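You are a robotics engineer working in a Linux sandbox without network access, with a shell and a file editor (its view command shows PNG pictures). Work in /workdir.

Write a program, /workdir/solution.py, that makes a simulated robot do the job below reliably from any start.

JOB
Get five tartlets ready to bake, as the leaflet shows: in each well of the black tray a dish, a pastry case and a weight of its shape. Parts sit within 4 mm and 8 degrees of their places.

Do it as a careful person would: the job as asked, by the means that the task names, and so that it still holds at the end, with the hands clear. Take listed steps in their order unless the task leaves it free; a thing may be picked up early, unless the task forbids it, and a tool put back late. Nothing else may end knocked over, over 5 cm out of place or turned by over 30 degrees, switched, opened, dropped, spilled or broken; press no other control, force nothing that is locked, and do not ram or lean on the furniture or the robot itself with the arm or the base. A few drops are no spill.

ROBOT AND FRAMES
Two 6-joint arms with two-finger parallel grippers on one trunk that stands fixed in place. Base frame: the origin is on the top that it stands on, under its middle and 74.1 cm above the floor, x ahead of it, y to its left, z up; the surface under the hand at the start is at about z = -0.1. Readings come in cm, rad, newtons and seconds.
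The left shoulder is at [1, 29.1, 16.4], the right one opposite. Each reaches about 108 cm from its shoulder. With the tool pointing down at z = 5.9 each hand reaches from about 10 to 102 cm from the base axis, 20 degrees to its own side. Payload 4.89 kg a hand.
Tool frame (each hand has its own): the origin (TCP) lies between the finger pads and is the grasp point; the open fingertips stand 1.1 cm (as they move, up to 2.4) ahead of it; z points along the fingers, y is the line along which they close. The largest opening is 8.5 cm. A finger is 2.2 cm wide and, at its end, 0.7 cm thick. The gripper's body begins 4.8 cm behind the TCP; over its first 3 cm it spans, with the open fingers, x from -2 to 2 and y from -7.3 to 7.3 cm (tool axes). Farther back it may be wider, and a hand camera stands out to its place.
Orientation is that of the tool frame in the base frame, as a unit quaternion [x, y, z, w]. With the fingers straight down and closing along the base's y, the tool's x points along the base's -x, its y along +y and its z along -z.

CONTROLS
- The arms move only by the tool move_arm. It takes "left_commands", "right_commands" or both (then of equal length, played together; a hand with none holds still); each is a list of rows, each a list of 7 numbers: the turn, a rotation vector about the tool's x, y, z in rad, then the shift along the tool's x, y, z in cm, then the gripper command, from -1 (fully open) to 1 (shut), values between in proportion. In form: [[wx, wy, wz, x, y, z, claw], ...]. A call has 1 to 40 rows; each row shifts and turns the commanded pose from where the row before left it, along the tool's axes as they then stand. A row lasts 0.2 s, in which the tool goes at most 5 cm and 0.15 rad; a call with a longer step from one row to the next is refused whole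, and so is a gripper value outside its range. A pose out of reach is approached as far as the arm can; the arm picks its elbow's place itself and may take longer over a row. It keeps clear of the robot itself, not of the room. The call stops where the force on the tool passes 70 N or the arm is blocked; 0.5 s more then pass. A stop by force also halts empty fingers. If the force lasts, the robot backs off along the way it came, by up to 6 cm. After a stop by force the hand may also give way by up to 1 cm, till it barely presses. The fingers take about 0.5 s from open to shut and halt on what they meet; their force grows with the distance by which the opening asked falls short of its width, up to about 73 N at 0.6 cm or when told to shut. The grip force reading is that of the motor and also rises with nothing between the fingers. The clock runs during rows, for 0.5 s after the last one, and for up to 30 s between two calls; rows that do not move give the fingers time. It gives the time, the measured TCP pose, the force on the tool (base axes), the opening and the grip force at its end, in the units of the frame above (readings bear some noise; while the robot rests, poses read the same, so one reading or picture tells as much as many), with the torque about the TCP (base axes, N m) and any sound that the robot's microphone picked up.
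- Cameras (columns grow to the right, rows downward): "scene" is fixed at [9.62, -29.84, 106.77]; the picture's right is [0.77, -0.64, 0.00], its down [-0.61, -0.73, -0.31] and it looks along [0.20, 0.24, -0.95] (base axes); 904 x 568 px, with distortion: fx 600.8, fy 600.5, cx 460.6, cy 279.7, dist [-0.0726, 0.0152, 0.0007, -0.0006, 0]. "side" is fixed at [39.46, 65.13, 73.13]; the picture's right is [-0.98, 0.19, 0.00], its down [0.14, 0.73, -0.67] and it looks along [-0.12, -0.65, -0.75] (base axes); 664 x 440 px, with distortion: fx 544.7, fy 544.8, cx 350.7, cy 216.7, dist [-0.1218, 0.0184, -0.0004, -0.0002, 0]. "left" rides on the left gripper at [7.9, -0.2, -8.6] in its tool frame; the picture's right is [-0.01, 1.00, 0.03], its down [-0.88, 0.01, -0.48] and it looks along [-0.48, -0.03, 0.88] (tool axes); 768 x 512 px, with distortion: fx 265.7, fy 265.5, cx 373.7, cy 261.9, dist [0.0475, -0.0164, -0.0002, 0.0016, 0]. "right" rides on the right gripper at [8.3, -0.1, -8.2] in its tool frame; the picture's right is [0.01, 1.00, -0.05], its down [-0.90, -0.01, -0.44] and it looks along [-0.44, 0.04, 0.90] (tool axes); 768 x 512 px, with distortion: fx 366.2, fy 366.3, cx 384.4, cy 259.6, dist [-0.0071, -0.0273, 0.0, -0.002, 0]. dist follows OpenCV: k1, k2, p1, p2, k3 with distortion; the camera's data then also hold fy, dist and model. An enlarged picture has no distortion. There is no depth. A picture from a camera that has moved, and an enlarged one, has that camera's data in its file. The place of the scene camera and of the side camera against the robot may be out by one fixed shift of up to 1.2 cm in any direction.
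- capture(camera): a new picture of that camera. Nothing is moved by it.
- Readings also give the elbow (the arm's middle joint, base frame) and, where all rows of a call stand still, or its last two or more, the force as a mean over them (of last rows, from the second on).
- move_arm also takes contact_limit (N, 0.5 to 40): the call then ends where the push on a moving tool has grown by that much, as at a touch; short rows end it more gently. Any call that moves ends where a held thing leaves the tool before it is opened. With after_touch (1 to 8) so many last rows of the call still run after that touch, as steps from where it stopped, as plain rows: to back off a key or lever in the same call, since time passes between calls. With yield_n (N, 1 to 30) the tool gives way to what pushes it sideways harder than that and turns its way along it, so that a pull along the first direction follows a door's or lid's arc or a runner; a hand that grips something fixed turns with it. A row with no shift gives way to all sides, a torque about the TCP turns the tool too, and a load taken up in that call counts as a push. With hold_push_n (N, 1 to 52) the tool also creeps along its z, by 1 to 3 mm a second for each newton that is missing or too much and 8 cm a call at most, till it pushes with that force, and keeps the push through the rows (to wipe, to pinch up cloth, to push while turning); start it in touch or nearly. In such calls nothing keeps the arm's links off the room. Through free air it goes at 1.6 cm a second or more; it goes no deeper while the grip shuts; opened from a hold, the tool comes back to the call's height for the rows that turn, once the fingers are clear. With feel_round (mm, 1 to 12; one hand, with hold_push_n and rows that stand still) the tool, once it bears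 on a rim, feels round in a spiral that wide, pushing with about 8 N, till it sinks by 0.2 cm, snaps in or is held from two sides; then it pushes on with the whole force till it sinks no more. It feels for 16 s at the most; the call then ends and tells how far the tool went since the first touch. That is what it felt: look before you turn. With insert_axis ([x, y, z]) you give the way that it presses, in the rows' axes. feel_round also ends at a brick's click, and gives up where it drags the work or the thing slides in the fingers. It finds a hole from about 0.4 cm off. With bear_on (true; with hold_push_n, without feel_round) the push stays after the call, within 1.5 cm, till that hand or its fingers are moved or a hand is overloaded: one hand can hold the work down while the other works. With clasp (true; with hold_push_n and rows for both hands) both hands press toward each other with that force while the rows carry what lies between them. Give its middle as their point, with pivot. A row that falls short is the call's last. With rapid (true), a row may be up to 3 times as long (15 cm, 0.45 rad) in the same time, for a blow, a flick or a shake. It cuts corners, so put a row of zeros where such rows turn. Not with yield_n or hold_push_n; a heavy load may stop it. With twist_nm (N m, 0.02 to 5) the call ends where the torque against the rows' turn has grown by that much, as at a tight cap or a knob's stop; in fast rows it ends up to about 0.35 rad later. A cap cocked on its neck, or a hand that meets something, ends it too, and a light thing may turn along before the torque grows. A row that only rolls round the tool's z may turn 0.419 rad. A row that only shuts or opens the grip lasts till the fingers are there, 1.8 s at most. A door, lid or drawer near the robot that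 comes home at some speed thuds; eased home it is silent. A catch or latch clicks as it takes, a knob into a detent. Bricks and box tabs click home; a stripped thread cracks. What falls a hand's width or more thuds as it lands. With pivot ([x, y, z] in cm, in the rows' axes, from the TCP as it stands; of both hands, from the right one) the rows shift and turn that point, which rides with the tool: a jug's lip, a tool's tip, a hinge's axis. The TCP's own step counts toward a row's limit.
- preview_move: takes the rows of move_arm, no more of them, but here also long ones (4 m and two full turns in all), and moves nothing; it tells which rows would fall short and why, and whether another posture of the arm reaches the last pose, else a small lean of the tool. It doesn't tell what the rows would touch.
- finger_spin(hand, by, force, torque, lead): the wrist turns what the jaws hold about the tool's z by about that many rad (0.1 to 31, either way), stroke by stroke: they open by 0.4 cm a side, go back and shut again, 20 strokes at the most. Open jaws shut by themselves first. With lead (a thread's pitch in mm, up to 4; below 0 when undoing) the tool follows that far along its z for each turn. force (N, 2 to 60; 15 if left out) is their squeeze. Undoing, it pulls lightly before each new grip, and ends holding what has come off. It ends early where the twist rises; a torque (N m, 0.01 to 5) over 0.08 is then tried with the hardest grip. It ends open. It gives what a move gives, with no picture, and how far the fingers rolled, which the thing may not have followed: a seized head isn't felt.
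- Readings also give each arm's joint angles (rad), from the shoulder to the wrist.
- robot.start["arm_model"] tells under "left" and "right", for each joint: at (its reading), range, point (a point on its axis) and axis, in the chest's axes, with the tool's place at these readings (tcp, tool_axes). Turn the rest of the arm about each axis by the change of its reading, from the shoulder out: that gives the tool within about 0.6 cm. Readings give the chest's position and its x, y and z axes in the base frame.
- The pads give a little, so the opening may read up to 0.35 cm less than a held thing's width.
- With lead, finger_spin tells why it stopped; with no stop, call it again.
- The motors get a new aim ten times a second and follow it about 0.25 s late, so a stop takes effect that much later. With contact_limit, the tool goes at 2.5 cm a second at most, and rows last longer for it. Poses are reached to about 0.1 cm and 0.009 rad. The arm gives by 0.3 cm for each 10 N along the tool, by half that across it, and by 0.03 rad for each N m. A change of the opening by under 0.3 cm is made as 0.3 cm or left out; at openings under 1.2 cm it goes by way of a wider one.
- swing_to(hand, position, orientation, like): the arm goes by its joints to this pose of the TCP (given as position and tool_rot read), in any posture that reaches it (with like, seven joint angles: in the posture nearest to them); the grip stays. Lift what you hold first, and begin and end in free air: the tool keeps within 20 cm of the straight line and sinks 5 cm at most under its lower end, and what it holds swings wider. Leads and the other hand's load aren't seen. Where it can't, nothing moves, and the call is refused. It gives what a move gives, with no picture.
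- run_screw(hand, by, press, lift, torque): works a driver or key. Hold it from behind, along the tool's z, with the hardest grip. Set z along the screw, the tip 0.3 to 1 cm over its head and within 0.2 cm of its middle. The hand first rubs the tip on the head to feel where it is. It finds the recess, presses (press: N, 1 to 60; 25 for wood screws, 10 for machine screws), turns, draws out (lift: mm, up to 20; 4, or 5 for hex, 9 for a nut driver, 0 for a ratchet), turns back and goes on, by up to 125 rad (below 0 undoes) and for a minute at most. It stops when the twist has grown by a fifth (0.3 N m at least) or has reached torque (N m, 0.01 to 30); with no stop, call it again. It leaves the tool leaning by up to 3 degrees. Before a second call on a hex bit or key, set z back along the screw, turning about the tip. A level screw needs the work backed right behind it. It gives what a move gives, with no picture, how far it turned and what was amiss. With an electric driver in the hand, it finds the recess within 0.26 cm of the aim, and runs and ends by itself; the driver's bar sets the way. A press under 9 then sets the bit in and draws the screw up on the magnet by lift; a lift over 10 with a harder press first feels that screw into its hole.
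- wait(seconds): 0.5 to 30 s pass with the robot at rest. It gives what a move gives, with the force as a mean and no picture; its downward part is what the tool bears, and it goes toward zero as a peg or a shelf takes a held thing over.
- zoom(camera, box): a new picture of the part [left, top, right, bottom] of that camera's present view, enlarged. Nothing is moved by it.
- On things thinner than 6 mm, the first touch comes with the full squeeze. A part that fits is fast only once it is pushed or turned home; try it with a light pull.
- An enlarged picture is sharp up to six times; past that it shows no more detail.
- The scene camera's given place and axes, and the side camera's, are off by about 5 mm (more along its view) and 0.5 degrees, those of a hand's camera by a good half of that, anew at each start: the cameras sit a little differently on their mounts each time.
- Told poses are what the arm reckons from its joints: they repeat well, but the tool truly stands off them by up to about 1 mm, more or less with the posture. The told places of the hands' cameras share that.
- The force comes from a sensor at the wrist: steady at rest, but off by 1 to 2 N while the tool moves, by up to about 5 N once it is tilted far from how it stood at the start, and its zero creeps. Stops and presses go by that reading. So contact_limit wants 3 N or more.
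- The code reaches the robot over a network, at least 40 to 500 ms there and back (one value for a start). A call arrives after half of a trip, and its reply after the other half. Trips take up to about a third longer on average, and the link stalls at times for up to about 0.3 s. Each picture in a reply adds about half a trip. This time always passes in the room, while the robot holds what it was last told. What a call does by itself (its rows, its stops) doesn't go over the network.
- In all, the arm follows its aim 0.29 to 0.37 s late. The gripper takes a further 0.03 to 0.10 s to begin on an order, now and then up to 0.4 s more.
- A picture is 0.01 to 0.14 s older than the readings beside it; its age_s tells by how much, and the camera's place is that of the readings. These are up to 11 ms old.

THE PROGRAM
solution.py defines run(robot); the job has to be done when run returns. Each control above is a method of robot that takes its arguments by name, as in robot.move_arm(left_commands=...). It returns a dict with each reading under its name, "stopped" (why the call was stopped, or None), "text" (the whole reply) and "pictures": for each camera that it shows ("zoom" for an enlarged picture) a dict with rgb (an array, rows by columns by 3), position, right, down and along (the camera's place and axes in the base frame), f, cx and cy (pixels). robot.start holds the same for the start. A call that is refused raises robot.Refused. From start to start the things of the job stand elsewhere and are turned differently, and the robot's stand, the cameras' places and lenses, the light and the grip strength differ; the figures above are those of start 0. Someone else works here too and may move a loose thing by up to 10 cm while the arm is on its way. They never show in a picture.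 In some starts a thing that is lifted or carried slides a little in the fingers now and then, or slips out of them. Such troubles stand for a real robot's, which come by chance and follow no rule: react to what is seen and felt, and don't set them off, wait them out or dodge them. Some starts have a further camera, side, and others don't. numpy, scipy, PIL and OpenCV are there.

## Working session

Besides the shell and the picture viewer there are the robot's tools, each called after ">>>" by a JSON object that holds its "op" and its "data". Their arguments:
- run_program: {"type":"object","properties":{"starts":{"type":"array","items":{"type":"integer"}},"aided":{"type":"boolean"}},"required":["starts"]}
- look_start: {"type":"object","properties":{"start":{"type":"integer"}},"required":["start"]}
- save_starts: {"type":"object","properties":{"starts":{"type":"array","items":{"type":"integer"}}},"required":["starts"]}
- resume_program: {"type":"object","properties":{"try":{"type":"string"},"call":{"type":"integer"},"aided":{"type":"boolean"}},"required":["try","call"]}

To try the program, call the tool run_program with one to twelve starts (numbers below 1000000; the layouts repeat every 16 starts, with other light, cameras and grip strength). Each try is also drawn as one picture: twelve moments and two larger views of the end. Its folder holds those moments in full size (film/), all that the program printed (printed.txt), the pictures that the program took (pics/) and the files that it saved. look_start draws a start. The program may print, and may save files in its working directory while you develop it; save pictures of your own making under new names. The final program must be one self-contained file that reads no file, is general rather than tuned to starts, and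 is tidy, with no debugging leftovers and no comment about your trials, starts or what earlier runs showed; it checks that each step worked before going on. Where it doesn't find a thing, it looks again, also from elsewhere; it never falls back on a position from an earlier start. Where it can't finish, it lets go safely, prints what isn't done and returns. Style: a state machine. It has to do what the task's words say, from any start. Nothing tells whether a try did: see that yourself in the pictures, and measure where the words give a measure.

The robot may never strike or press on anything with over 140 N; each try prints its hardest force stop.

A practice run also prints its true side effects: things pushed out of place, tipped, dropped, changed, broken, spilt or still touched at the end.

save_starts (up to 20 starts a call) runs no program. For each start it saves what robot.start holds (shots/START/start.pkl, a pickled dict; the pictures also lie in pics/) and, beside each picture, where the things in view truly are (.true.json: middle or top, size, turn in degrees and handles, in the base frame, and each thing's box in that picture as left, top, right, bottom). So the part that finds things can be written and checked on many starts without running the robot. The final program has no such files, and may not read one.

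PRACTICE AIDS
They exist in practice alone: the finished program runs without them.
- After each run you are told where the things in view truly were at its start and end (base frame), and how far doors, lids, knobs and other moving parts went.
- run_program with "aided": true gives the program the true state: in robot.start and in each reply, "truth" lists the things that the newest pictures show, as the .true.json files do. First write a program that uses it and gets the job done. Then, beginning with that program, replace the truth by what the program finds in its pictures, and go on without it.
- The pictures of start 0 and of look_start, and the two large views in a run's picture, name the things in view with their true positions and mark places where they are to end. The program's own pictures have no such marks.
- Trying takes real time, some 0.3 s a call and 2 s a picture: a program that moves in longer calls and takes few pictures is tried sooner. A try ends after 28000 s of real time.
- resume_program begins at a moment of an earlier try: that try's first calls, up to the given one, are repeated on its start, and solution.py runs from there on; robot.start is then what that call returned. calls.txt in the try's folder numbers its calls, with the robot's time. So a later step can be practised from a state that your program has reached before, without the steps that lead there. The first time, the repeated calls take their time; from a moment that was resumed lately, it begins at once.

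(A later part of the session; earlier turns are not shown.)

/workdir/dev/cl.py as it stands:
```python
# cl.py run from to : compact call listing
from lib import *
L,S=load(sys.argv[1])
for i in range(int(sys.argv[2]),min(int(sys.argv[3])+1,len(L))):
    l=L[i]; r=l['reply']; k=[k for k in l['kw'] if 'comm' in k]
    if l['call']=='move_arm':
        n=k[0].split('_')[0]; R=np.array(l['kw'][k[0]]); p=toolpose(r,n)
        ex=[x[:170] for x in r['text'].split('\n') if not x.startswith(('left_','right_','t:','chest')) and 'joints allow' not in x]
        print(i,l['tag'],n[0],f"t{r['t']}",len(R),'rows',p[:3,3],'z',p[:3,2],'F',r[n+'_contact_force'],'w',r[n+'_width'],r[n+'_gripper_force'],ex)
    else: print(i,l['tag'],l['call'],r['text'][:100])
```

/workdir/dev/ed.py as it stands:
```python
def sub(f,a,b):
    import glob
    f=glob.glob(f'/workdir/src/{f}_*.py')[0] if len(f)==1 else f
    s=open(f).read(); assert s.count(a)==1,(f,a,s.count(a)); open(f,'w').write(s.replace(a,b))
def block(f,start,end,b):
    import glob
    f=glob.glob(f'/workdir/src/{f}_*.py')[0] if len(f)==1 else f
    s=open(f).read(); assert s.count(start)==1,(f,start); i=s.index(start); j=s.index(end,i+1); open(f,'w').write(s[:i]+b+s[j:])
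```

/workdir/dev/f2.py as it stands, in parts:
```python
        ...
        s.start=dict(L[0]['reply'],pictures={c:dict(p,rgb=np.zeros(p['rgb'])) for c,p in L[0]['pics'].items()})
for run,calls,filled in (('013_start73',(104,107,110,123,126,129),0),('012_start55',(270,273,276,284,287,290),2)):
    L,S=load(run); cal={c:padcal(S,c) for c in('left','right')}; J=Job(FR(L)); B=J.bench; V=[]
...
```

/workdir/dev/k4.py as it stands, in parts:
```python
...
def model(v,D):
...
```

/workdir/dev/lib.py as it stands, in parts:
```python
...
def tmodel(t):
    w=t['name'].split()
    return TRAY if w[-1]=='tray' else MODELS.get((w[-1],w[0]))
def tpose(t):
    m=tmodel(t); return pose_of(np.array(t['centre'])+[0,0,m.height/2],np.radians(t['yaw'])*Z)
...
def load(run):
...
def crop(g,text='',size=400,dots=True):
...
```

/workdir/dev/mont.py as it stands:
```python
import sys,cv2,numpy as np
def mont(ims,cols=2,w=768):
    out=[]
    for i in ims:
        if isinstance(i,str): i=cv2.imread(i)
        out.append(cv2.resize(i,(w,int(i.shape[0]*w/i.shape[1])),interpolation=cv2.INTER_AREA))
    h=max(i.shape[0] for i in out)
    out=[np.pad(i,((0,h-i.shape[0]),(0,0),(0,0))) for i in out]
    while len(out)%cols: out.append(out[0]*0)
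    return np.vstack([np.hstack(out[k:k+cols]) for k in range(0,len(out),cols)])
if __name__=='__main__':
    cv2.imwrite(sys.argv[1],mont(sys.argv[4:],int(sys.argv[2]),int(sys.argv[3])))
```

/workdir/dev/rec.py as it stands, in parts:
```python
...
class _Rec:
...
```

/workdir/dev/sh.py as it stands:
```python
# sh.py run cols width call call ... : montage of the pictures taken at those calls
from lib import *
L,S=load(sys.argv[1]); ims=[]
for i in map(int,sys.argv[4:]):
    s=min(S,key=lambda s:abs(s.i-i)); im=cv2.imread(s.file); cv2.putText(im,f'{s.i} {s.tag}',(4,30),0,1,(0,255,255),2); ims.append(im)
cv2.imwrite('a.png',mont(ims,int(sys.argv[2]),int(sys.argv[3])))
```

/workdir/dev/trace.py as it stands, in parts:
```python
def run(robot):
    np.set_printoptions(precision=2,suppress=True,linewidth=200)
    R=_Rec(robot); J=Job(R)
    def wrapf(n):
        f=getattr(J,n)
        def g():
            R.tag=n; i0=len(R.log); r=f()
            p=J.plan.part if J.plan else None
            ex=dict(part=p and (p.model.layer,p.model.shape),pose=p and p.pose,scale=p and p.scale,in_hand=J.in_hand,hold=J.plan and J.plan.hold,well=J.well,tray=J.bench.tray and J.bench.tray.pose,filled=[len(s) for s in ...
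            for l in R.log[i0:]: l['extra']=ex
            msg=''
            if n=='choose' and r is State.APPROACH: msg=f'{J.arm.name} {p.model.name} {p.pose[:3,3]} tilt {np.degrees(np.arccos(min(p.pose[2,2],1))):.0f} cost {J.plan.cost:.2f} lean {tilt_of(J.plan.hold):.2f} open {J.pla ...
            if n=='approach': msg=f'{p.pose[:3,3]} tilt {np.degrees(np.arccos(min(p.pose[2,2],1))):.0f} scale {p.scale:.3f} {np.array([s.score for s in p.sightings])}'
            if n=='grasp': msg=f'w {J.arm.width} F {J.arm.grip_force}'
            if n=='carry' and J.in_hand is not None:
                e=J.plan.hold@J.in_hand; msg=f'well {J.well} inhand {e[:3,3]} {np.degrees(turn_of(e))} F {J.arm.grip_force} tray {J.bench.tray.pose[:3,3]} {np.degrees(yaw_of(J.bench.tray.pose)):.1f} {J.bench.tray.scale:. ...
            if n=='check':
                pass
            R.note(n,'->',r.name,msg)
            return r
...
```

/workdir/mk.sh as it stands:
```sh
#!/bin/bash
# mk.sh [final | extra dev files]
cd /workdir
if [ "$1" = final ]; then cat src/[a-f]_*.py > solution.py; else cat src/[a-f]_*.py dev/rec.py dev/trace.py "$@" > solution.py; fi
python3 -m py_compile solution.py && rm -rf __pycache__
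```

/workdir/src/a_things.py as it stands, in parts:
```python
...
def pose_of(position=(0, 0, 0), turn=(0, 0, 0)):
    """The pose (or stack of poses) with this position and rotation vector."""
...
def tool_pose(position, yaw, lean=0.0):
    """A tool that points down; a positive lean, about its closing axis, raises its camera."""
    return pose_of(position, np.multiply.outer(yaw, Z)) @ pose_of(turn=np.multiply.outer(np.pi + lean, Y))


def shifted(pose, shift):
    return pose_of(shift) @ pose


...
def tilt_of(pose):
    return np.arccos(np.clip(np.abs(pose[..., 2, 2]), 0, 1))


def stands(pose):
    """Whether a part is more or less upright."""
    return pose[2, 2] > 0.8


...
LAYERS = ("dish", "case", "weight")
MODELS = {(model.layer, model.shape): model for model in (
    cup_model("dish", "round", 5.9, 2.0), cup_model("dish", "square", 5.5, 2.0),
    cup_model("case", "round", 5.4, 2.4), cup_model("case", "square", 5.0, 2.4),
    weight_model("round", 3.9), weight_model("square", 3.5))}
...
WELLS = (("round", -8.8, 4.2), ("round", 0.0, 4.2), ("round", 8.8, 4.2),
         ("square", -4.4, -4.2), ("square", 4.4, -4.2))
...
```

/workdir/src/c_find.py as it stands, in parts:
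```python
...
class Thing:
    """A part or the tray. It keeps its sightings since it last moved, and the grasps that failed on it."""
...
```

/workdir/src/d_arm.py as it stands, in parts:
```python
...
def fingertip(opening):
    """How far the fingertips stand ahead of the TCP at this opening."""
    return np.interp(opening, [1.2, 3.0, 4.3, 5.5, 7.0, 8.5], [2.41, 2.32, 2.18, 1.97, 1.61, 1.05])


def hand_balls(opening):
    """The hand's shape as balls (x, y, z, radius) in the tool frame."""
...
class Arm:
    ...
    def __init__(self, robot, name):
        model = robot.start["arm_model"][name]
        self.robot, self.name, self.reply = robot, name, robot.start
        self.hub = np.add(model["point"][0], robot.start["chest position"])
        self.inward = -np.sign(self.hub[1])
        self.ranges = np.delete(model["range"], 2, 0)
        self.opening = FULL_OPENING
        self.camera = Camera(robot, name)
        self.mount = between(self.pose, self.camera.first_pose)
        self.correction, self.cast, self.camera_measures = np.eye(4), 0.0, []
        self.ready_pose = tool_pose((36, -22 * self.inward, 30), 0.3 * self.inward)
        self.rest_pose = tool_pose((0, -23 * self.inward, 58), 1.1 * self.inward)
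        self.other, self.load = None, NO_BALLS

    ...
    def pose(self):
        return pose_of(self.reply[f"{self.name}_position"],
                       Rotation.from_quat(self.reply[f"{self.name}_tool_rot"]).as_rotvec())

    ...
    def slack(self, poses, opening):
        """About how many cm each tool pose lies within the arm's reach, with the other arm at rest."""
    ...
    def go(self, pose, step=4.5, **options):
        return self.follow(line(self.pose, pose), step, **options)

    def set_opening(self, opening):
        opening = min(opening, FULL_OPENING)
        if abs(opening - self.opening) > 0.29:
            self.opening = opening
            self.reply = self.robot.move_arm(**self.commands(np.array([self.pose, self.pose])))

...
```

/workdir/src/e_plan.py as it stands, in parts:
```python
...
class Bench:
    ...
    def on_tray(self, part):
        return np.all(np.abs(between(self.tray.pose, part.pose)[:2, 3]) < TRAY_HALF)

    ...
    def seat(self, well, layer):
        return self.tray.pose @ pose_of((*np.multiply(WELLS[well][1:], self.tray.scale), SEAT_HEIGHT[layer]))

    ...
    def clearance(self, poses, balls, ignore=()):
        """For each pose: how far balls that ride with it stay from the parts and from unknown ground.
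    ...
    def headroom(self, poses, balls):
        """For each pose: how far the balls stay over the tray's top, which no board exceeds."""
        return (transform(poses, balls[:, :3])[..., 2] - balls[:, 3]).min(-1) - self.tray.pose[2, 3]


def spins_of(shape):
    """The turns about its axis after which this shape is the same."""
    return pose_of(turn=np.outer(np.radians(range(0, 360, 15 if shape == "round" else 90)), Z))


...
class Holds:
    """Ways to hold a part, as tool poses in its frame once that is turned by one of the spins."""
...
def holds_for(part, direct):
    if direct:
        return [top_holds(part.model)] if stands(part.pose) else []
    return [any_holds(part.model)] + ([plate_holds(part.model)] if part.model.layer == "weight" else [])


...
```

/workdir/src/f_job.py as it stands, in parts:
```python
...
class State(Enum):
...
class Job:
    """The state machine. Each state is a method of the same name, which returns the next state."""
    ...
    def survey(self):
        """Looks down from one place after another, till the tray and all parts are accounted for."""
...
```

```bash
cd /workdir/dev && export OMP_NUM_THREADS=1 OPENBLAS_NUM_THREADS=1 && for d in ../runs/01[24]_* ../runs/02*; do echo -n "${d: -11}: "; grep -o "\[\[0\.[0-9]*" $d/notes.txt | tr -d '[' | sort -n | head -3 | tr '\n' ' '; echo; done | paste - - - ; cat > f3.py <<'E'
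exec(open('f2.py').read().replace("('013_start73',(104,107,110,123,126,129),0),","").replace("2)):","2),):"))
for p in B.loose:
    print(p.model.name,p.pose[:3,3],p.pose[:3,2],p.middle,[round(s.score,2) for s in p.sightings])
    if not stands(p.pose):
        print([ (t['name'],t['centre'],t['tilt']) for t in S[-1].truth if t['tilt']>20], B.tray.pose[:3,3])
        for h in holds_for(p,False):
            poses=(p.pose@h.spins[:,None]@h.poses).reshape(-1,4,4); balls=np.r_[hand_balls(h.width),hand_balls(h.width+.9)]
            c=B.clearance(poses,balls,[p]); hr=B.headroom(poses,balls); sl=J.arm.slack(poses,2); k=np.argsort(-np.minimum(c,hr))[:6]
            print(np.c_[c,hr,sl,np.degrees(tilt_of(poses))][k])
        cv2.imwrite('a.png',mont([crop(g) for g in p.sightings],4,1600))
E
python3 f3.py
```

```text
012_start52: 0.55 0.63 0.67 	012_start54: 0.61 0.65 0.69 	012_start55: 0.66 0.66 0.7 
012_start56: 0.62 0.63 0.64 	012_start57: 0.6 0.61 0.64 	012_start58: 0.47 0.5 0.53 
014_start59: 0.5 0.57 0.65 	014_start60: 0.47 0.61 0.63 	014_start61: 0.6 0.67 0.67 
014_start62: 0.52 0.56 0.59 	014_start63: 0.54 0.58 0.61 	014_start80: 0.62 0.65 0.67 
014_start81: 0.42 0.49 0.56 	014_start82: 0.59 0.67 0.68 	014_start83: 0.51 0.52 0.53 
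014_start84: 0.55 0.56 0.64 	020_start61: 0.62 0.65 0.66 	020_start62: 0.54 0.55 0.56 
020_start85: 0.54 0.59 0.63 	020_start86: 0.59 0.59 0.62 	021_start87: 0.66 0.68 0.74 
021_start88: 0.44 0.47 0.48 	021_start89: 0.64 0.64 0.66 	021_start90: 0.62 0.69 0.71 
021_start91: 0.51 0.58 0.63 	021_start92: 	
012_start55 1
012_start55 0
left [29.56  8.72  2.61] [-0.82 -0.52  0.23] cost inf tool z [-0.77 -0.18 -0.61] y [ 0.44 -0.84 -0.32] rel 126.0 head 0.34 3.192464238472894 1.4s
    8 [(array([38.55, 30.71,  4.17]), array([52., 74.])), (array([ 20.32, -40.38,   4.17]), array([52., 74.]))] 1.6s
right [29.56  8.72  2.61] [-0.82 -0.52  0.23] cost inf tool z [-0.77 -0.18 -0.61] y [ 0.44 -0.84 -0.32] rel 126.0 head 0.34 3.192464238472894 1.3s
    8 [(array([30.12, 42.88,  4.17]), array([52., 74.])), (array([24.52, 33.08,  4.17]), array([52., 74.]))] 1.6s
round weight [43.84 -0.97  3.71] [-0.  0.  1.] [43.84 -0.97  0.79] [np.float64(0.8), np.float64(0.8), np.float64(0.83), np.float64(0.8)]
round weight [ 44.29 -14.16   3.81] [-0.  0.  1.] [ 44.29 -14.16   0.89] [np.float64(0.64), np.float64(0.79), np.float64(0.86)]
square weight [39.73  4.75  3.64] [-0.  0.  1.] [39.73  4.75  0.72] [np.float64(0.75), np.float64(0.81), np.float64(0.82), np.float64(0.82)]
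square weight [41.32 -9.61  3.78] [0. 0. 1.] [41.32 -9.61  0.86] [np.float64(0.77), np.float64(0.81)]
round weight [29.56  8.72  2.61] [-0.82 -0.52  0.23] [31.96 10.23  1.94] [np.float64(0.48), np.float64(0.68), np.float64(0.67)]
[('round pastry weight', [31.1, 9.7, 2.3], 77)] [27.45  1.08  0.25]
[[-0.18  1.22 12.22 38.07]
 [-0.18  1.22 12.46 38.07]
 [-0.18  1.34 11.47 26.7 ]
 [-0.18  1.34 11.47 26.7 ]
 [-0.2   1.43  2.34 42.46]
 [-0.2   1.43  5.73 42.46]]
[[ 0.01  2.09  9.23 13.85]
 [-0.1   1.98  7.01 17.2 ]
 [-0.24  1.84  8.02 23.01]
 [-0.35  1.36 -3.15 42.77]
 [-0.38  1.7   2.88 29.01]
 [-0.48  0.99 -9.08 57.06]]
```

View /workdir/dev/a.png

```text
read_image /workdir/dev/a.png failed: ret.returncode=1, ret.stderr=b'convert: the picture is 6400x1600 pixels; each side may be at most 4096\n'
```

```bash
cd /workdir/dev && export OMP_NUM_THREADS=1 OPENBLAS_NUM_THREADS=1 && python3 - <<'E'
from ed import *
block('e','    _, _, bottom, top, _ = model.solids[0]','\n\ndef holds_for','''    half, _, bottom, top, _ = model.solids[0]
    overlaps = np.array([0.9, 0.7, 0.5])
    rim = pose_of((half, 0, (top + bottom) / 2), np.pi / 2 * X) @ tool_pose((0, 0, 0), 0.0, np.pi / 2)
    holds = rim @ pose_of(np.outer(overlaps - fingertip(0), Z))
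    return Holds(holds, 8 - 2 * overlaps, spins_of("round"), top - bottom)
''')
E
sed -i 's/,4,1600/,4,400/' f3.py; python3 f3.py | cut -c1-220; grep -n "" ../runs/012_start55/calls.txt | sed -n '258,272p' | cut -c1-150; cat hook2.py | head -30; ls
```

```text
012_start55 1
012_start55 0
left [29.56  8.72  2.61] [-0.82 -0.52  0.23] cost 8.02 tool z [-0.23 -0.06 -0.97] y [-0.82 -0.52  0.23] rel 90.0 head 2.65 2.5755790199040978 1.6s
    8 [(array([37.5 , 29.34,  5.91]), array([ 0., 90.])), (array([37.39, 29.33,  5.91]), array([ 0., 90.]))] 1.8s
right [29.56  8.72  2.61] [-0.82 -0.52  0.23] cost 7.74 tool z [-0.23 -0.06 -0.97] y [-0.82 -0.52  0.23] rel 90.0 head 2.65 2.5755790199040978 1.6s
    8 [(array([37.12, 29.12,  5.91]), array([ 0., 90.])), (array([25.62, 31.82,  5.91]), array([ 0., 90.]))] 1.8s
round weight [43.84 -0.97  3.71] [-0.  0.  1.] [43.84 -0.97  0.79] [np.float64(0.8), np.float64(0.8), np.float64(0.83), np.float64(0.8)]
round weight [ 44.29 -14.16   3.81] [-0.  0.  1.] [ 44.29 -14.16   0.89] [np.float64(0.64), np.float64(0.79), np.float64(0.86)]
square weight [39.73  4.75  3.64] [-0.  0.  1.] [39.73  4.75  0.72] [np.float64(0.75), np.float64(0.81), np.float64(0.82), np.float64(0.82)]
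square weight [41.32 -9.61  3.78] [0. 0. 1.] [41.32 -9.61  0.86] [np.float64(0.77), np.float64(0.81)]
round weight [29.56  8.72  2.61] [-0.82 -0.52  0.23] [31.96 10.23  1.94] [np.float64(0.48), np.float64(0.68), np.float64(0.67)]
[('round pastry weight', [31.1, 9.7, 2.3], 77)] [27.45  1.08  0.25]
[[-0.18  1.22 12.22 38.07]
 [-0.18  1.22 12.46 38.07]
 [-0.18  1.34 11.47 26.7 ]
 [-0.18  1.34 11.47 26.7 ]
 [-0.2   1.43  2.34 42.46]
 [-0.2   1.43  5.73 42.46]]
[[ 0.55  2.63  9.27 13.85]
 [ 0.43  2.51  7.11 17.2 ]
 [ 0.35  2.43  9.26 13.85]
 [ 0.27  2.35  8.03 23.01]
 [ 0.24  2.32  7.07 17.2 ]
 [ 0.16  2.24  9.24 13.85]]
258:258 453.1 s move_arm
259:259 453.4 s zoom
260:260 456.9 s move_arm
261:261 458.3 s move_arm
262:262 460.9 s move_arm
263:263 461.6 s preview_move
264:264 463.4 s move_arm
265:265 463.7 s zoom
266:266 465.3 s move_arm
267:267 465.7 s preview_move
268:268 468.9 s move_arm
269:269 470.4 s move_arm
270:270 470.7 s zoom
271:271 471.5 s preview_move
272:272 473.8 s move_arm
def _tip(R,J,todo):
    global LEANS
    L0=LEANS; LEANS=(-0.5,)
    J.prepare(); J.survey(); B=J.bench; done=[]
    for layer,shape,tilt in todo:
        parts=[p for p in B.loose if p.model is MODELS[layer,shape] and p not in done and tilt_of(p.pose)<0.1]
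        best=None
        for p in parts:
            holds,c=holds_of(p.model); sp=spins_of(p.model); poses=p.pose@sp[:,None]@holds[:1]
            for arm in (J.arm,J.arm.other):
                t=pose_costs(B,arm,poses,Z,p.model.grip_width,WIDE_GAP,[p])[:,0]+0.3*(arm is not J.arm)+0.1*abs(p.middle[0]-31)
                if best is None or t.min()<best.cost: best=Grasp(t.min(),arm,p,sp[t.argmin()],holds[0],p.model.grip_width+WIDE_GAP)
        if best is None or not np.isfinite(best.cost): R.note('no grasp'); continue
        J.plan=best; J.work_with(best.arm); a=J.arm; a.set_opening(best.opening); p=best.part; done.append(p)
        if not J.travel(best.way) or J.approach() is not State.GRASP or J.grasp() is not State.CARRY: R.note('failed'); continue
        lean=tilt-0.5; up=a.pose; C=[]
        for yaw in np.arange(24)*np.pi/12:
            for z in (3,4,5,6,7,8,9,10,12,14,16):
                q=tool_pose((min(p.middle[0],37),p.middle[1],B.tray.pose[2,3]+z),yaw,lean); hb=hand_balls(7)
                if a.slack(np.array([q,shifted(q,9*Z)]),7).min()>0.5 and B.clearance(q[None],hb,[p])[0]>0.7 and B.headroom(q,hb)>1: C.append((z+0.3*norm(turn_of(between(up,q))),q)); break
        ok=False
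        for _,q in sorted(C,key=lambda c:c[0])[:8]:
            if J.travel(np.array([shifted(q,9*Z),q])): ok=a.go(q,1.5); break
        R.note('TIP',p.model.name,ok,len(C),a.pose[:3,3])
        a.set_opening(8.0); J.in_hand=None; a.load=NO_BALLS; a.go(shifted(a.pose,9*Z),1.5); a.go(shifted(up,8*Z))
    LEANS=L0
def _hook(R,J):
    def run():
        _tip(R,J,[('dish','round',2.3),('dish','square',2.3),('case','round',2.3),('case','square',2.3),('weight','round',1.9),('weight','square',1.9)])
        R.tag='fallen'
S.pkl
a.png
b.png
c.png
c0.py
c1.py
c2.py
cl.py
d0.py
d1.py
d2.py
dent.py
det.pkl
e0.py
ed.py
exp1.py
exp2.py
exp3.py
exp4.py
exp5.py
exp_base.py
f0.py
f1.py
f2.py
f3.py
g0.py
g1.py
h0.py
hook1.py
hook2.py
hook3.py
hook4.py
j.py
k0.py
k1.py
k2.py
k3.py
k4.py
lib.py
m0.py
m1.py
mont.py
o1
o2
p0.py
pv.py
q.py
q2.py
rec.py
sh.py
t0.py
t1.py
trace.py
truecal.pkl
util.py
v0.py
w0.py
```

```bash
cd /workdir/dev && cat hook1.py; echo ----; cat hook3.py | head -30; echo ---; sed -n '/^\[2[3-6][0-9] /p' ../runs/012_start55/notes.txt | cut -c1-200
```

```text
def _hook(R,J):
    # data collection: always accept a placed part
    ck=J.check
    def check():
        p=J.plan.part; r=ck()
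        if p not in J.bench.seated:
            if p in J.bench.loose: J.bench.loose.remove(p)
            p.pose=J.bench.seat(J.well,p.model.layer); J.bench.stacks[J.well].append(p)
        return State.CHOOSE
    J.check=check
----
def _dent(a,p):
    v=a.look(p.surroundings(1.5)); P=p.pose@J_.plan.spin; best=[]
    for d in np.arange(-0.1,0.7,0.05):
        g=match(v,p.model,P,spread(0.3,0.02,0.002,0.1),0.6,p.scale-d/p.model.grip_width*(Y-0.3*X),40); best.append((g.score,d))
    return round(max(best)[1],2)+0.0
def _hook(R,J):
    global J_; J_=J
    def run():
        J.prepare(); J.survey(); B=J.bench; B.stacks=[[Thing(MODELS['dish',s],B.seat(i,'dish'))] for i,(s,_,_) in enumerate(WELLS)]; J.begun.add('case')
        for k in range(8):
            if not [p for p in B.loose if p.model.layer=='case']: break
            if J.choose() is not State.APPROACH or J.approach() is not State.GRASP: continue
            a,p,way=J.arm,J.plan.part,J.plan.way; a.follow(np.array([a.pose,*way[1:]]),CREEP,contact_limit=TOUCH_FORCE); w=p.model.grip_width*p.scale
            a.set_opening(w+0.9); o=[f'{a.name[0]} {p.model.name} w {w:.2f} d0 {_dent(a,p)}']
            for name,pat in PATTERNS:
                n=st=0; F=[]
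                while n<CYCLES:
                    m=40//len(pat); rows=[[0,0,0,0,0,0,1-(w-x)/4.25] for x in pat]*m
                    r=R.move_arm(**{a.name+'_commands':rows}); F.append(r[a.name+'_gripper_force'])
                    if r['stopped']: st+=1; n+=(int(r['stopped'].split()[3])-1)//len(pat)+1
                    else: n+=m
                    a.opening=0; a.set_opening(w+0.9)
                d=_dent(a,p); o.append(f'{name}: n{n} st{st} F{np.mean(F):.1f} d{d}')
                if d>0.2: break
            R.note('RES',' | '.join(o)); a.follow(way[::-1],1.2); B.loose.remove(p)
    J.run=run
CYCLES=24
PATTERNS=[('.2',(-.11,-.11,-.11,.2,.2)),('.3',(-.01,-.01,-.01,.3,.3)),('.1.4',(-.22,-.22,.09,.09,.4,.4)),('.4',(0,0,0,.4,.4)),('.2.5',(-.1,-.1,.21,.21,.52,.52)),('.5',(0,0,0,.5,.5)),('.6',(0,0,0,.6,.6))]
---
[232 t=415]    SEAT round case 0.78 1.00 [-0.07 -0.05  0.03] [-0.1  1.1 -0. ]
[232 t=415]    SEAT round case 0.58 1.00 [-0.14  0.12  0.03] [-0.1  0.   0. ]
[232 t=415]    SEAT round case 0.75 1.00 [ 0.02 -0.05 -0.  ] [-0.2 -0.1  0. ]
[232 t=415]    SEAT square case 0.75 1.00 [-0.06 -0.03  0.03] [-0.7  0.3  0.6]
[232 t=415]    SEAT square case 0.73 1.00 [ 0.06 -0.06  0.02] [-0.2 -0.3  0.2]
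[232 t=415] inspect -> CHOOSE 
[235 t=420] choose -> APPROACH left round weight [41.28 11.31  3.6 ] tilt 0 cost 0.00 lean 0.00 open 3.2
[238 t=423] approach -> GRASP [41.25 11.3   3.64] tilt 0 scale 1.000 [0.85 0.86 0.84 0.82]
[241 t=430] STOP stopped in row 6 (left hand): the held thing left the tool; the commanded pose is now the measured one
[241 t=430] grasp -> CARRY w 1.07 F 0.0
[242 t=430]    HELD round weight 0.21 0.78 [-0.04 -0.03  0.03] [-0.4  2.7  0. ]
[243 t=432] SETBACK the round weight has to be found again: it slipped out of the fingers
[243 t=432] carry -> SURVEY 
[253 t=444] survey -> CHOOSE 
[256 t=450] choose -> APPROACH left round weight [41.23 11.33  3.7 ] tilt 0 cost 0.00 lean 0.00 open 3.2
[259 t=453] approach -> GRASP [41.23 11.27  3.67] tilt 0 scale 1.000 [0.74 0.86 0.84 0.82]
[262 t=461] grasp -> CARRY w 1.48 F 34.0
[264 t=463] STOP stopped in row 5 (left hand): the held thing left the tool; the commanded pose is now the measured one
[265 t=463]    HELD round weight 0.19 0.69 [-0.08 -0.02 -0.14] [-0.1  1.7  0. ]
[266 t=465] SETBACK the round weight has to be found again: it slipped out of the fingers
[266 t=465] carry -> SURVEY 
```

```bash
cd /workdir/dev && export OMP_NUM_THREADS=1 OPENBLAS_NUM_THREADS=1 && python3 - <<'E'
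from ed import *
from lib import *
sub('trace.py',"R=_Rec(robot); J=Job(R)","R=_Rec(robot)\n    if '_pre' in globals(): _pre(R)\n    J=Job(R)")
sub('trace.py',"            if n=='check':\n                pass\n","            if n=='survey': msg=f'missing {J.bench.missing} '+' '.join(f'{q.model.name} {q.middle} {np.degrees(np.arccos(min(q.pose[2,2],1))):.0f} ev{q.evidence:.2f};' for q in J.bench.loose if tilt_of(q.pose)>0.45 or q.evidence<0.5 or (J.bench.tray and J.bench.on_tray(q)))\n")
L,S=load('012_start55'); am=L[0]['reply']['arm_model']
open('hook5.py','w').write(f'''# practice: go on from a resumed moment with FILLED layers in the tray
def _pre(R):
    R.start=dict(R.start,arm_model={am!r},pictures={{c:R.capture(camera=c)['pictures'][c] for c in ('left','right')}})
def _hook(R,J):
    B=J.bench
    if J.arm.pose[2,3]>50: J.arm=J.arm.other
    def prepare():
        J.arm.set_opening(8.5); J.arm.go(shifted(J.arm.pose,10*Z)); lack=B.lacking; B.lacking=lambda m:0; B.far_edge=46; J.survey(); B.lacking=lack
        B.stacks=[[Thing(MODELS[l,s],B.seat(i,l)) for l in LAYERS[:FILLED]] for i,(s,_,_) in enumerate(WELLS)]; J.begun=set(LAYERS[:FILLED+1])
        B.vacant=[np.array(v) for v in VACANT]
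        return State.SURVEY
    J.prepare=prepare
FILLED=2
VACANT={[list(map(float,tpose(t)[:3,3]-tmodel(t).height*Z)) for t in L[0]['reply']['truth'] if 'dish' in t['name'] and t['tilt']==0]}
''')
E
cd .. && ./mk.sh dev/hook5.py
```

```text
(no output)
```

>>> {"op": "resume_program", "data": {"try": "012_start55", "call": 266, "aided": true}}

```text
start 55: the program ran to its end; ended at 1231 s after 409 calls; force stops 0; side effects: none; picture: runs/022_start55/film.png
truly, at the start (base frame, cm): tartlet tray middle [27.4, 1.1, -0.4], turned -90.0 degrees; round tartlet dish middle [37.5, 28.9, 1.0], turned 105.0 degrees; round pastry case middle [19.3, 43.1, 1.2], turned -69.0 degrees; round pastry weight middle [41.2, 11.3, 1.9], turned -56.0 degrees; round tartlet dish middle [21.8, -38.9, 1.0], turned -179.0 degrees; round pastry case middle [32.4, -26.7, 1.2], turned 92.0 degrees; round pastry weight middle [43.8, -1.0, 1.9], turned 117.0 degrees; round tartlet dish middle [20.1, 22.6, 0.6], turned -22.0 degrees; round pastry case middle [14.2, -22.3, 0.2], turned -91.0 degrees; round pastry weight middle [44.2, -14.2, 1.9], turned 123.0 degrees; square tartlet dish middle [31.6, 41.4, 1.0], turned -100.0 degrees; square pastry case middle [34.3, -38.7, 1.2], turned -129.0 degrees; square pastry weight middle [39.7, 4.7, 1.9], turned -98.0 degrees; square tartlet dish middle [26.0, 31.6, 1.0], turned 4.0 degrees; square pastry case middle [21.7, -13.8, 0.8], turned 125.0 degrees; square pastry weight middle [41.3, -9.7, 1.9], turned -95.0 degrees
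truly, at the end (base frame, cm): tartlet tray middle [27.4, 1.1, -0.4], turned -90.0 degrees; round tartlet dish middle [31.6, 9.9, 0.4], turned 110.0 degrees; round pastry case middle [32.2, 10.0, 2.0], turned -59.0 degrees; round pastry weight middle [37.4, 28.9, 1.9], turned -107.0 degrees; round tartlet dish middle [31.7, -7.8, 0.4], turned -134.0 degrees; round pastry case middle [31.6, -7.7, 1.0], turned 93.0 degrees; round pastry weight middle [31.7, 1.1, 2.1], turned 117.0 degrees; round tartlet dish middle [31.6, 1.1, 0.4], turned -5.0 degrees; round pastry case middle [31.6, 1.2, 1.0], turned -89.0 degrees; round pastry weight middle [31.7, -7.6, 2.1], turned 122.0 degrees; square tartlet dish middle [23.1, 5.4, 0.4], turned -89.0 degrees; square pastry case middle [23.2, -3.4, 1.0], turned -89.0 degrees; square pastry weight middle [23.2, 5.5, 2.1], turned -89.0 degrees; square tartlet dish middle [23.2, -3.4, 0.4], turned 0.0 degrees; square pastry case middle [23.1, 5.5, 1.0], turned 91.0 degrees; square pastry weight middle [23.3, -3.3, 2.1], turned -89.0 degrees
Setback: the round weight has to be found again: it slipped out of the fingers.
Setback: the round weight has to be found again: it slipped out of the fingers.
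Setback: the round weight has to be found again: it isn't where it was.
Setback: some things are nowhere to be seen.
Setback: no weight is known that can be reached.
Setback: the round weight stands otherwise than thought.
Setback: the round weight has to be found again: it was set down.
Setback: the round weight wasn't picked up: the fingers didn't get round it.
Setback: the round weight has to be found again: it isn't where it was.
Setback: the round weight wasn't picked up: the fingers didn't get round it.
Setback: the round weight stands otherwise than thought.
Setback: the round weight stands otherwise than thought.
Setback: the round weight has to be found again: it isn't where it was.
Setback: the round weight has to be found again: it was set down.
Setback: the round weight didn't go in.
Setback: the round weight didn't go in.
Setback: the round weight has to be found again: it was set down.
Not done: a round well lacks its weight.
```

```bash
cd /workdir && grep -v "check -> CH\|place -> CH\|carry -> PLACE\|SEAT" runs/022_start55/notes.txt | cut -c1-190; cat dev/mont.py
```

```text
[27 t=497] survey -> CHOOSE missing 0 
[50 t=541] survey -> CHOOSE missing 0 round weight [32.   10.25  2.04] 77 ev0.71;
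[53 t=553] choose -> APPROACH left square weight [39.76  4.77  3.65] tilt 0 cost 0.04 lean 0.00 open 3.2
[56 t=556] approach -> GRASP [39.72  4.72  3.62] tilt 0 scale 0.997 [0.82 0.82 0.83 0.86 0.8 ]
[59 t=563] grasp -> CARRY w 1.48 F 37.3
[62 t=566]    HELD square weight 0.80 0.72 [0.05 0.   0.14] [ 0.1  5.2 -0.6]
[70 t=582] choose -> APPROACH left round weight [43.88 -0.97  3.67] tilt 0 cost 0.00 lean 0.00 open 3.2
[73 t=584] approach -> GRASP [43.77 -0.95  3.8 ] tilt 0 scale 1.001 [0.81 0.83 0.85 0.83 0.82]
[76 t=592] grasp -> CARRY w 1.48 F 34.3
[79 t=594]    HELD round weight 0.67 0.73 [0.01 0.01 0.04] [ 0.2 -0.5  0. ]
[87 t=609] choose -> APPROACH left square weight [41.3  -9.57  3.91] tilt 0 cost 0.05 lean 0.00 open 3.2
[90 t=611] approach -> GRASP [41.3  -9.63  3.7 ] tilt 0 scale 1.007 [0.79 0.81 0.81 0.8 ]
[93 t=619] grasp -> CARRY w 1.48 F 34.4
[96 t=622]    HELD square weight 0.76 0.72 [ 0.08 -0.   -0.04] [-0.1  4.4 -0.4]
[104 t=637] choose -> APPROACH left round weight [ 44.29 -14.14   3.84] tilt 0 cost 0.00 lean 0.00 open 3.2
[107 t=640] approach -> GRASP [ 44.24 -14.17   3.82] tilt 0 scale 1.009 [0.64 0.77 0.84 0.86 0.83]
[110 t=647] grasp -> CARRY w 1.44 F 35.4
[113 t=650]    HELD round weight 0.57 0.74 [-0.03 -0.01  0.  ] [-0.4 -1.1  0. ]
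[120 t=670] choose -> APPROACH left round weight [29.59  8.73  2.7 ] tilt 77 cost 7.62 lean 1.57 open 2.6
[123 t=672] approach -> GRASP [29.6   8.61  2.82] tilt 77 scale 1.001 [0.5  0.63 0.62 0.78 0.79]
[126 t=680] STOP stopped in row 6 (left hand): the held thing left the tool; the commanded pose is now the measured one
[127 t=681] grasp -> SET_ASIDE w 0.52 F 0.1
[128 t=681]    HELD round weight 0.31 0.88 [ 0.14  0.03 -0.06] [ 0.4 -1.5 -0. ]
[129 t=683] SETBACK the round weight has to be found again: it slipped out of the fingers
[129 t=683] set_aside -> SURVEY 
[139 t=698] survey -> CHOOSE missing 0 round weight [32.16 10.26  2.32] 91 ev0.62;
[142 t=709] choose -> APPROACH left round weight [29.65  8.78  2.24] tilt 91 cost 6.66 lean 1.57 open 2.6
[145 t=712] approach -> GRASP [29.62  8.65  2.24] tilt 91 scale 1.007 [0.58 0.74 0.76 0.79]
[148 t=719] STOP stopped in row 8 (left hand): the held thing left the tool; the commanded pose is now the measured one
[149 t=720] grasp -> SET_ASIDE w 0.37 F 0.1
[150 t=720]    HELD round weight 0.26 0.85 [-0.   -0.01  0.1 ] [-0.   0.3 -0.3]
[151 t=722] SETBACK the round weight has to be found again: it slipped out of the fingers
[151 t=722] set_aside -> SURVEY 
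[161 t=737] survey -> CHOOSE missing 0 round weight [24.68 12.51  3.07] 19 ev0.36;
[164 t=744] choose -> APPROACH left round weight [23.73 12.42  5.83] tilt 19 cost 0.17 lean 0.00 open 3.2
[165 t=744] SETBACK the round weight has to be found again: it isn't where it was
[165 t=744] approach -> SURVEY [23.73 12.42  5.83] tilt 19 scale 1.000 [0.71]
[222 t=841] SETBACK some things are nowhere to be seen
[222 t=841] survey -> CHOOSE missing 1 
[222 t=841] SETBACK no weight is known that can be reached
[222 t=841] choose -> SURVEY 
[231 t=858] survey -> CHOOSE missing 0 round weight [24.14 11.98  1.32] 111 ev0.59;
[234 t=868] choose -> APPROACH left round weight [22.06 10.24  0.25] tilt 111 cost 5.96 lean 1.54 open 2.4
[238 t=874] SETBACK the round weight stands otherwise than thought
[238 t=874] approach -> CHOOSE [22.45 10.01  0.78] tilt 112 scale 1.000 [0.74]
[245 t=893] choose -> APPROACH right round weight [22.45 10.01  0.78] tilt 112 cost 6.45 lean 1.57 open 2.6
[248 t=896] approach -> GRASP [22.37  9.94  0.82] tilt 112 scale 0.995 [0.73 0.7  0.69]
[251 t=904] grasp -> SET_ASIDE w 0.93 F 66.7
[256 t=920] SETBACK the round weight has to be found again: it was set down
[256 t=920] set_aside -> SURVEY 
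[277 t=952] survey -> CHOOSE missing 0 round weight [39.55 -6.73  1.44] 129 ev0.62;
[280 t=965] choose -> APPROACH left round weight [37.3  -6.88 -0.41] tilt 129 cost 4.62 lean 1.54 open 3.2
[283 t=968] approach -> GRASP [37.31 -6.91 -0.36] tilt 130 scale 0.984 [0.57 0.56 0.54 0.7  0.76]
[284 t=970] STOP stopped in row 5 (left hand): the force on the tool changed by as much as was asked; the commanded pose now li
[285 t=972] SETBACK the round weight wasn't picked up: the fingers didn't get round it
[285 t=972] grasp -> CHOOSE w 3.18 F 0.0
[287 t=982] choose -> APPROACH left round weight [37.31 -6.91 -0.36] tilt 130 cost 4.96 lean 1.14 open 3.2
[291 t=987] SETBACK the round weight has to be found again: it isn't where it was
[291 t=987] approach -> SURVEY [37.07 -6.97 -0.14] tilt 131 scale 0.984 [0.81]
[311 t=1019] survey -> CHOOSE missing 0 round weight [39.63 -6.71  1.34] 128 ev0.58;
[314 t=1032] choose -> APPROACH right round weight [37.36 -6.93 -0.48] tilt 128 cost 4.89 lean 1.54 open 3.2
[317 t=1035] approach -> GRASP [37.32 -7.01 -0.39] tilt 129 scale 0.983 [0.54 0.53 0.56 0.69 0.71]
[318 t=1037] STOP stopped in row 6 (right hand): the force on the tool changed by as much as was asked; the commanded pose now l
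[319 t=1039] SETBACK the round weight wasn't picked up: the fingers didn't get round it
[319 t=1039] grasp -> CHOOSE w 3.18 F 0.0
[321 t=1049] choose -> APPROACH right round weight [37.32 -7.01 -0.39] tilt 129 cost 4.90 lean 1.34 open 3.2
[325 t=1055] SETBACK the round weight stands otherwise than thought
[325 t=1055] approach -> CHOOSE [36.94 -7.04  0.1 ] tilt 140 scale 0.983 [0.74 0.67]
[332 t=1076] choose -> APPROACH left round weight [36.94 -7.04  0.1 ] tilt 140 cost 5.14 lean 1.14 open 3.2
[333 t=1076] SETBACK the round weight stands otherwise than thought
[333 t=1076] approach -> CHOOSE [37.42 -7.01 -0.38] tilt 129 scale 0.983 [0.7]
[335 t=1086] choose -> APPROACH left round weight [37.42 -7.01 -0.38] tilt 129 cost 4.62 lean 1.54 open 3.2
[337 t=1089] SETBACK the round weight has to be found again: it isn't where it was
[337 t=1089] approach -> SURVEY [37.42 -7.01 -0.38] tilt 129 scale 0.983 [0.7]
[358 t=1122] survey -> CHOOSE missing 0 round weight [39.7  -6.75  1.35] 129 ev0.67;
[361 t=1132] choose -> APPROACH right round weight [37.44 -6.97 -0.49] tilt 129 cost 5.12 lean 1.14 open 3.2
[364 t=1134] approach -> GRASP [37.27 -6.97 -0.37] tilt 129 scale 0.987 [0.55 0.58 0.59 0.75 0.76]
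[367 t=1142] grasp -> SET_ASIDE w 1.48 F 52.7
[372 t=1158] SETBACK the round weight has to be found again: it was set down
[372 t=1158] set_aside -> SURVEY 
[379 t=1166] survey -> CHOOSE missing 0 
[386 t=1185] choose -> APPROACH left round weight [ 21.47 -38.5    3.96] tilt 0 cost 0.12 lean 0.00 open 3.2
[389 t=1188] approach -> GRASP [ 21.46 -38.54   3.91] tilt 0 scale 1.003 [0.77 0.78 0.82 0.8 ]
[392 t=1195] grasp -> CARRY w 1.48 F 43.7
[395 t=1200]    HELD round weight 0.64 0.73 [ 0.03  0.02 -0.05] [ 0.   1.3 -0. ]
[397 t=1205] SETBACK the round weight didn't go in
[397 t=1205] place -> CARRY 
[400 t=1208]    HELD round weight 0.65 0.74 [ 0.06 -0.01  0.25] [-0.2  0.8 -0. ]
[402 t=1213] SETBACK the round weight didn't go in
[402 t=1213] place -> SET_ASIDE 
[407 t=1228] SETBACK the round weight has to be found again: it was set down
[407 t=1228] set_aside -> FINISH 
[409 t=1231] finish -> DONE 
import sys,cv2,numpy as np
def mont(ims,cols=2,w=768):
    out=[]
    for i in ims:
        if isinstance(i,str): i=cv2.imread(i)
        out.append(cv2.resize(i,(w,int(i.shape[0]*w/i.shape[1])),interpolation=cv2.INTER_AREA))
    h=max(i.shape[0] for i in out)
    out=[np.pad(i,((0,h-i.shape[0]),(0,0),(0,0))) for i in out]
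    while len(out)%cols: out.append(out[0]*0)
    return np.vstack([np.hstack(out[k:k+cols]) for k in range(0,len(out),cols)])
if __name__=='__main__':
    cv2.imwrite(sys.argv[1],mont(sys.argv[4:],int(sys.argv[2]),int(sys.argv[3])))
```

```bash
cd /workdir/dev && export OMP_NUM_THREADS=1 OPENBLAS_NUM_THREADS=1 && python3 sh.py 022_start55 4 520 123 128 145 150 165 235 237 248 283 290 367 395; python3 cl.py 022_start55 124 127 | cut -c1-250;python3 cl.py 022_start55 146 149 | cut -c1-250; python3 cl.py 022_start55 249 256 | cut -c1-250;  python3 cl.py 022_start55 282 285 | cut -c1-250; python3 - <<'E'
from lib import *
L,S=load('022_start55')
for s in S:
    if s.i in (123,128,150,248,283,290,367): print(s.i,[(t['name'][-6:],t['centre'],t['tilt']) for t in s.truth if t['tilt']>3])
E
```

```text
124 grasp l t676.1 12 rows [33.03 10.75  5.7 ] z [-0.19 -0.12 -0.98] F [-0.2, -1.3, 0.0] w 2.44 0.0 []
125 grasp l t677.6 1 rows [33.06 10.77  5.68] z [-0.19 -0.12 -0.98] F [0.5, -1.0, 0.1] w 0.89 68.4 []
126 grasp l t679.5 8 rows [33.47 11.12 10.59] z [-0.19 -0.13 -0.97] F [0.3, -1.4, -0.4] w 0.52 0.4 ['stopped in row 6 (left hand): the held thing left the tool; the commanded pose is now the measured one']
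127 grasp l t681.2 4 rows [33.9  11.35 12.66] z [-0.19 -0.12 -0.98] F [0.1, -1.6, -0.7] w 0.52 0.1 []
146 grasp l t715.1 11 rows [32.57 10.14  5.73] z [-0.01  0.07 -1.  ] F [0.4, 0.7, 0.3] w 2.63 0.0 []
147 grasp l t716.5 1 rows [32.57 10.14  5.73] z [-0.01  0.07 -1.  ] F [0.6, 0.1, 0.0] w 0.93 66.1 []
148 grasp l t718.8 8 rows [32.58  9.83 12.79] z [-0.01  0.07 -1.  ] F [0.1, -0.1, 0.2] w 0.37 0.1 ['stopped in row 8 (left hand): the held thing left the tool; the commanded pose is now the measured one']
149 grasp l t720.4 3 rows [32.59  9.87 12.88] z [-0.01  0.07 -1.  ] F [-0.2, 0.0, -0.7] w 0.37 0.1 []
249 grasp r t900.0 11 rows [23.96 10.83  5.34] z [ 0.34  0.17 -0.92] F [0.2, 0.8, 0.7] w 2.63 0.0 []
250 grasp r t901.5 1 rows [23.96 10.83  5.36] z [ 0.34  0.17 -0.92] F [0.1, 0.9, 0.8] w 0.93 66.8 []
251 grasp r t904.1 8 rows [22.4   9.98 12.08] z [ 0.34  0.17 -0.92] F [-0.2, 1.3, -0.8] w 0.93 66.7 []
252 set_aside preview_move every row is in reach
253 set_aside r t909.0 14 rows [41.12 -9.18 12.51] z [-0. -0. -1.] F [0.7, 0.4, 0.0] w 0.93 66.6 []
254 set_aside r t915.8 29 rows [41.12 -9.15  5.49] z [-0. -0. -1.] F [0.9, 0.1, -0.3] w 0.93 66.5 []
255 set_aside r t917.1 1 rows [41.12 -9.15  5.49] z [-0. -0. -1.] F [1.0, 0.1, 0.8] w 1.81 0.1 []
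256 set_aside r t919.7 8 rows [41.12 -9.11 12.63] z [-0. -0. -1.] F [1.3, 0.2, 0.1] w 1.81 0.1 []
282 approach l t967.6 5 rows [37.37 -6.97  4.39] z [ 0.6   0.1  -0.79] F [-0.7, 3.1, 1.8] w 3.18 0.0 []
283 approach zoom 3.50 times; it has an f, cx and cy of its own
284 grasp l t970.0 11 rows [37.36 -7.02  3.86] z [ 0.61  0.11 -0.79] F [-0.8, 3.1, 2.1] w 3.26 1.3 ["stopped in row 5 (left hand): the force on the tool changed by as much as was asked; the commanded pose now lies on the row's line, as far along as t
285 grasp l t972.3 7 rows [34.68 -7.53  8.03] z [ 0.61  0.11 -0.79] F [-0.2, 3.0, 1.0] w 3.18 0.0 []
123 [('weight', [31.1, 9.7, 2.3], 77)]
128 [('weight', [31.2, 9.7, 2.2], 93)]
150 [('y case', [32.2, 10.0, 2.2], 76), ('weight', [23.5, 11.3, 1.5], 112)]
248 [('y case', [32.2, 10.0, 2.2], 76), ('weight', [23.9, 10.8, 1.5], 112)]
283 [('y case', [32.2, 10.0, 2.2], 76), ('weight', [38.6, -6.8, 0.8], 130)]
290 [('y case', [32.2, 10.0, 2.2], 76), ('weight', [38.7, -6.8, 0.8], 129)]
```

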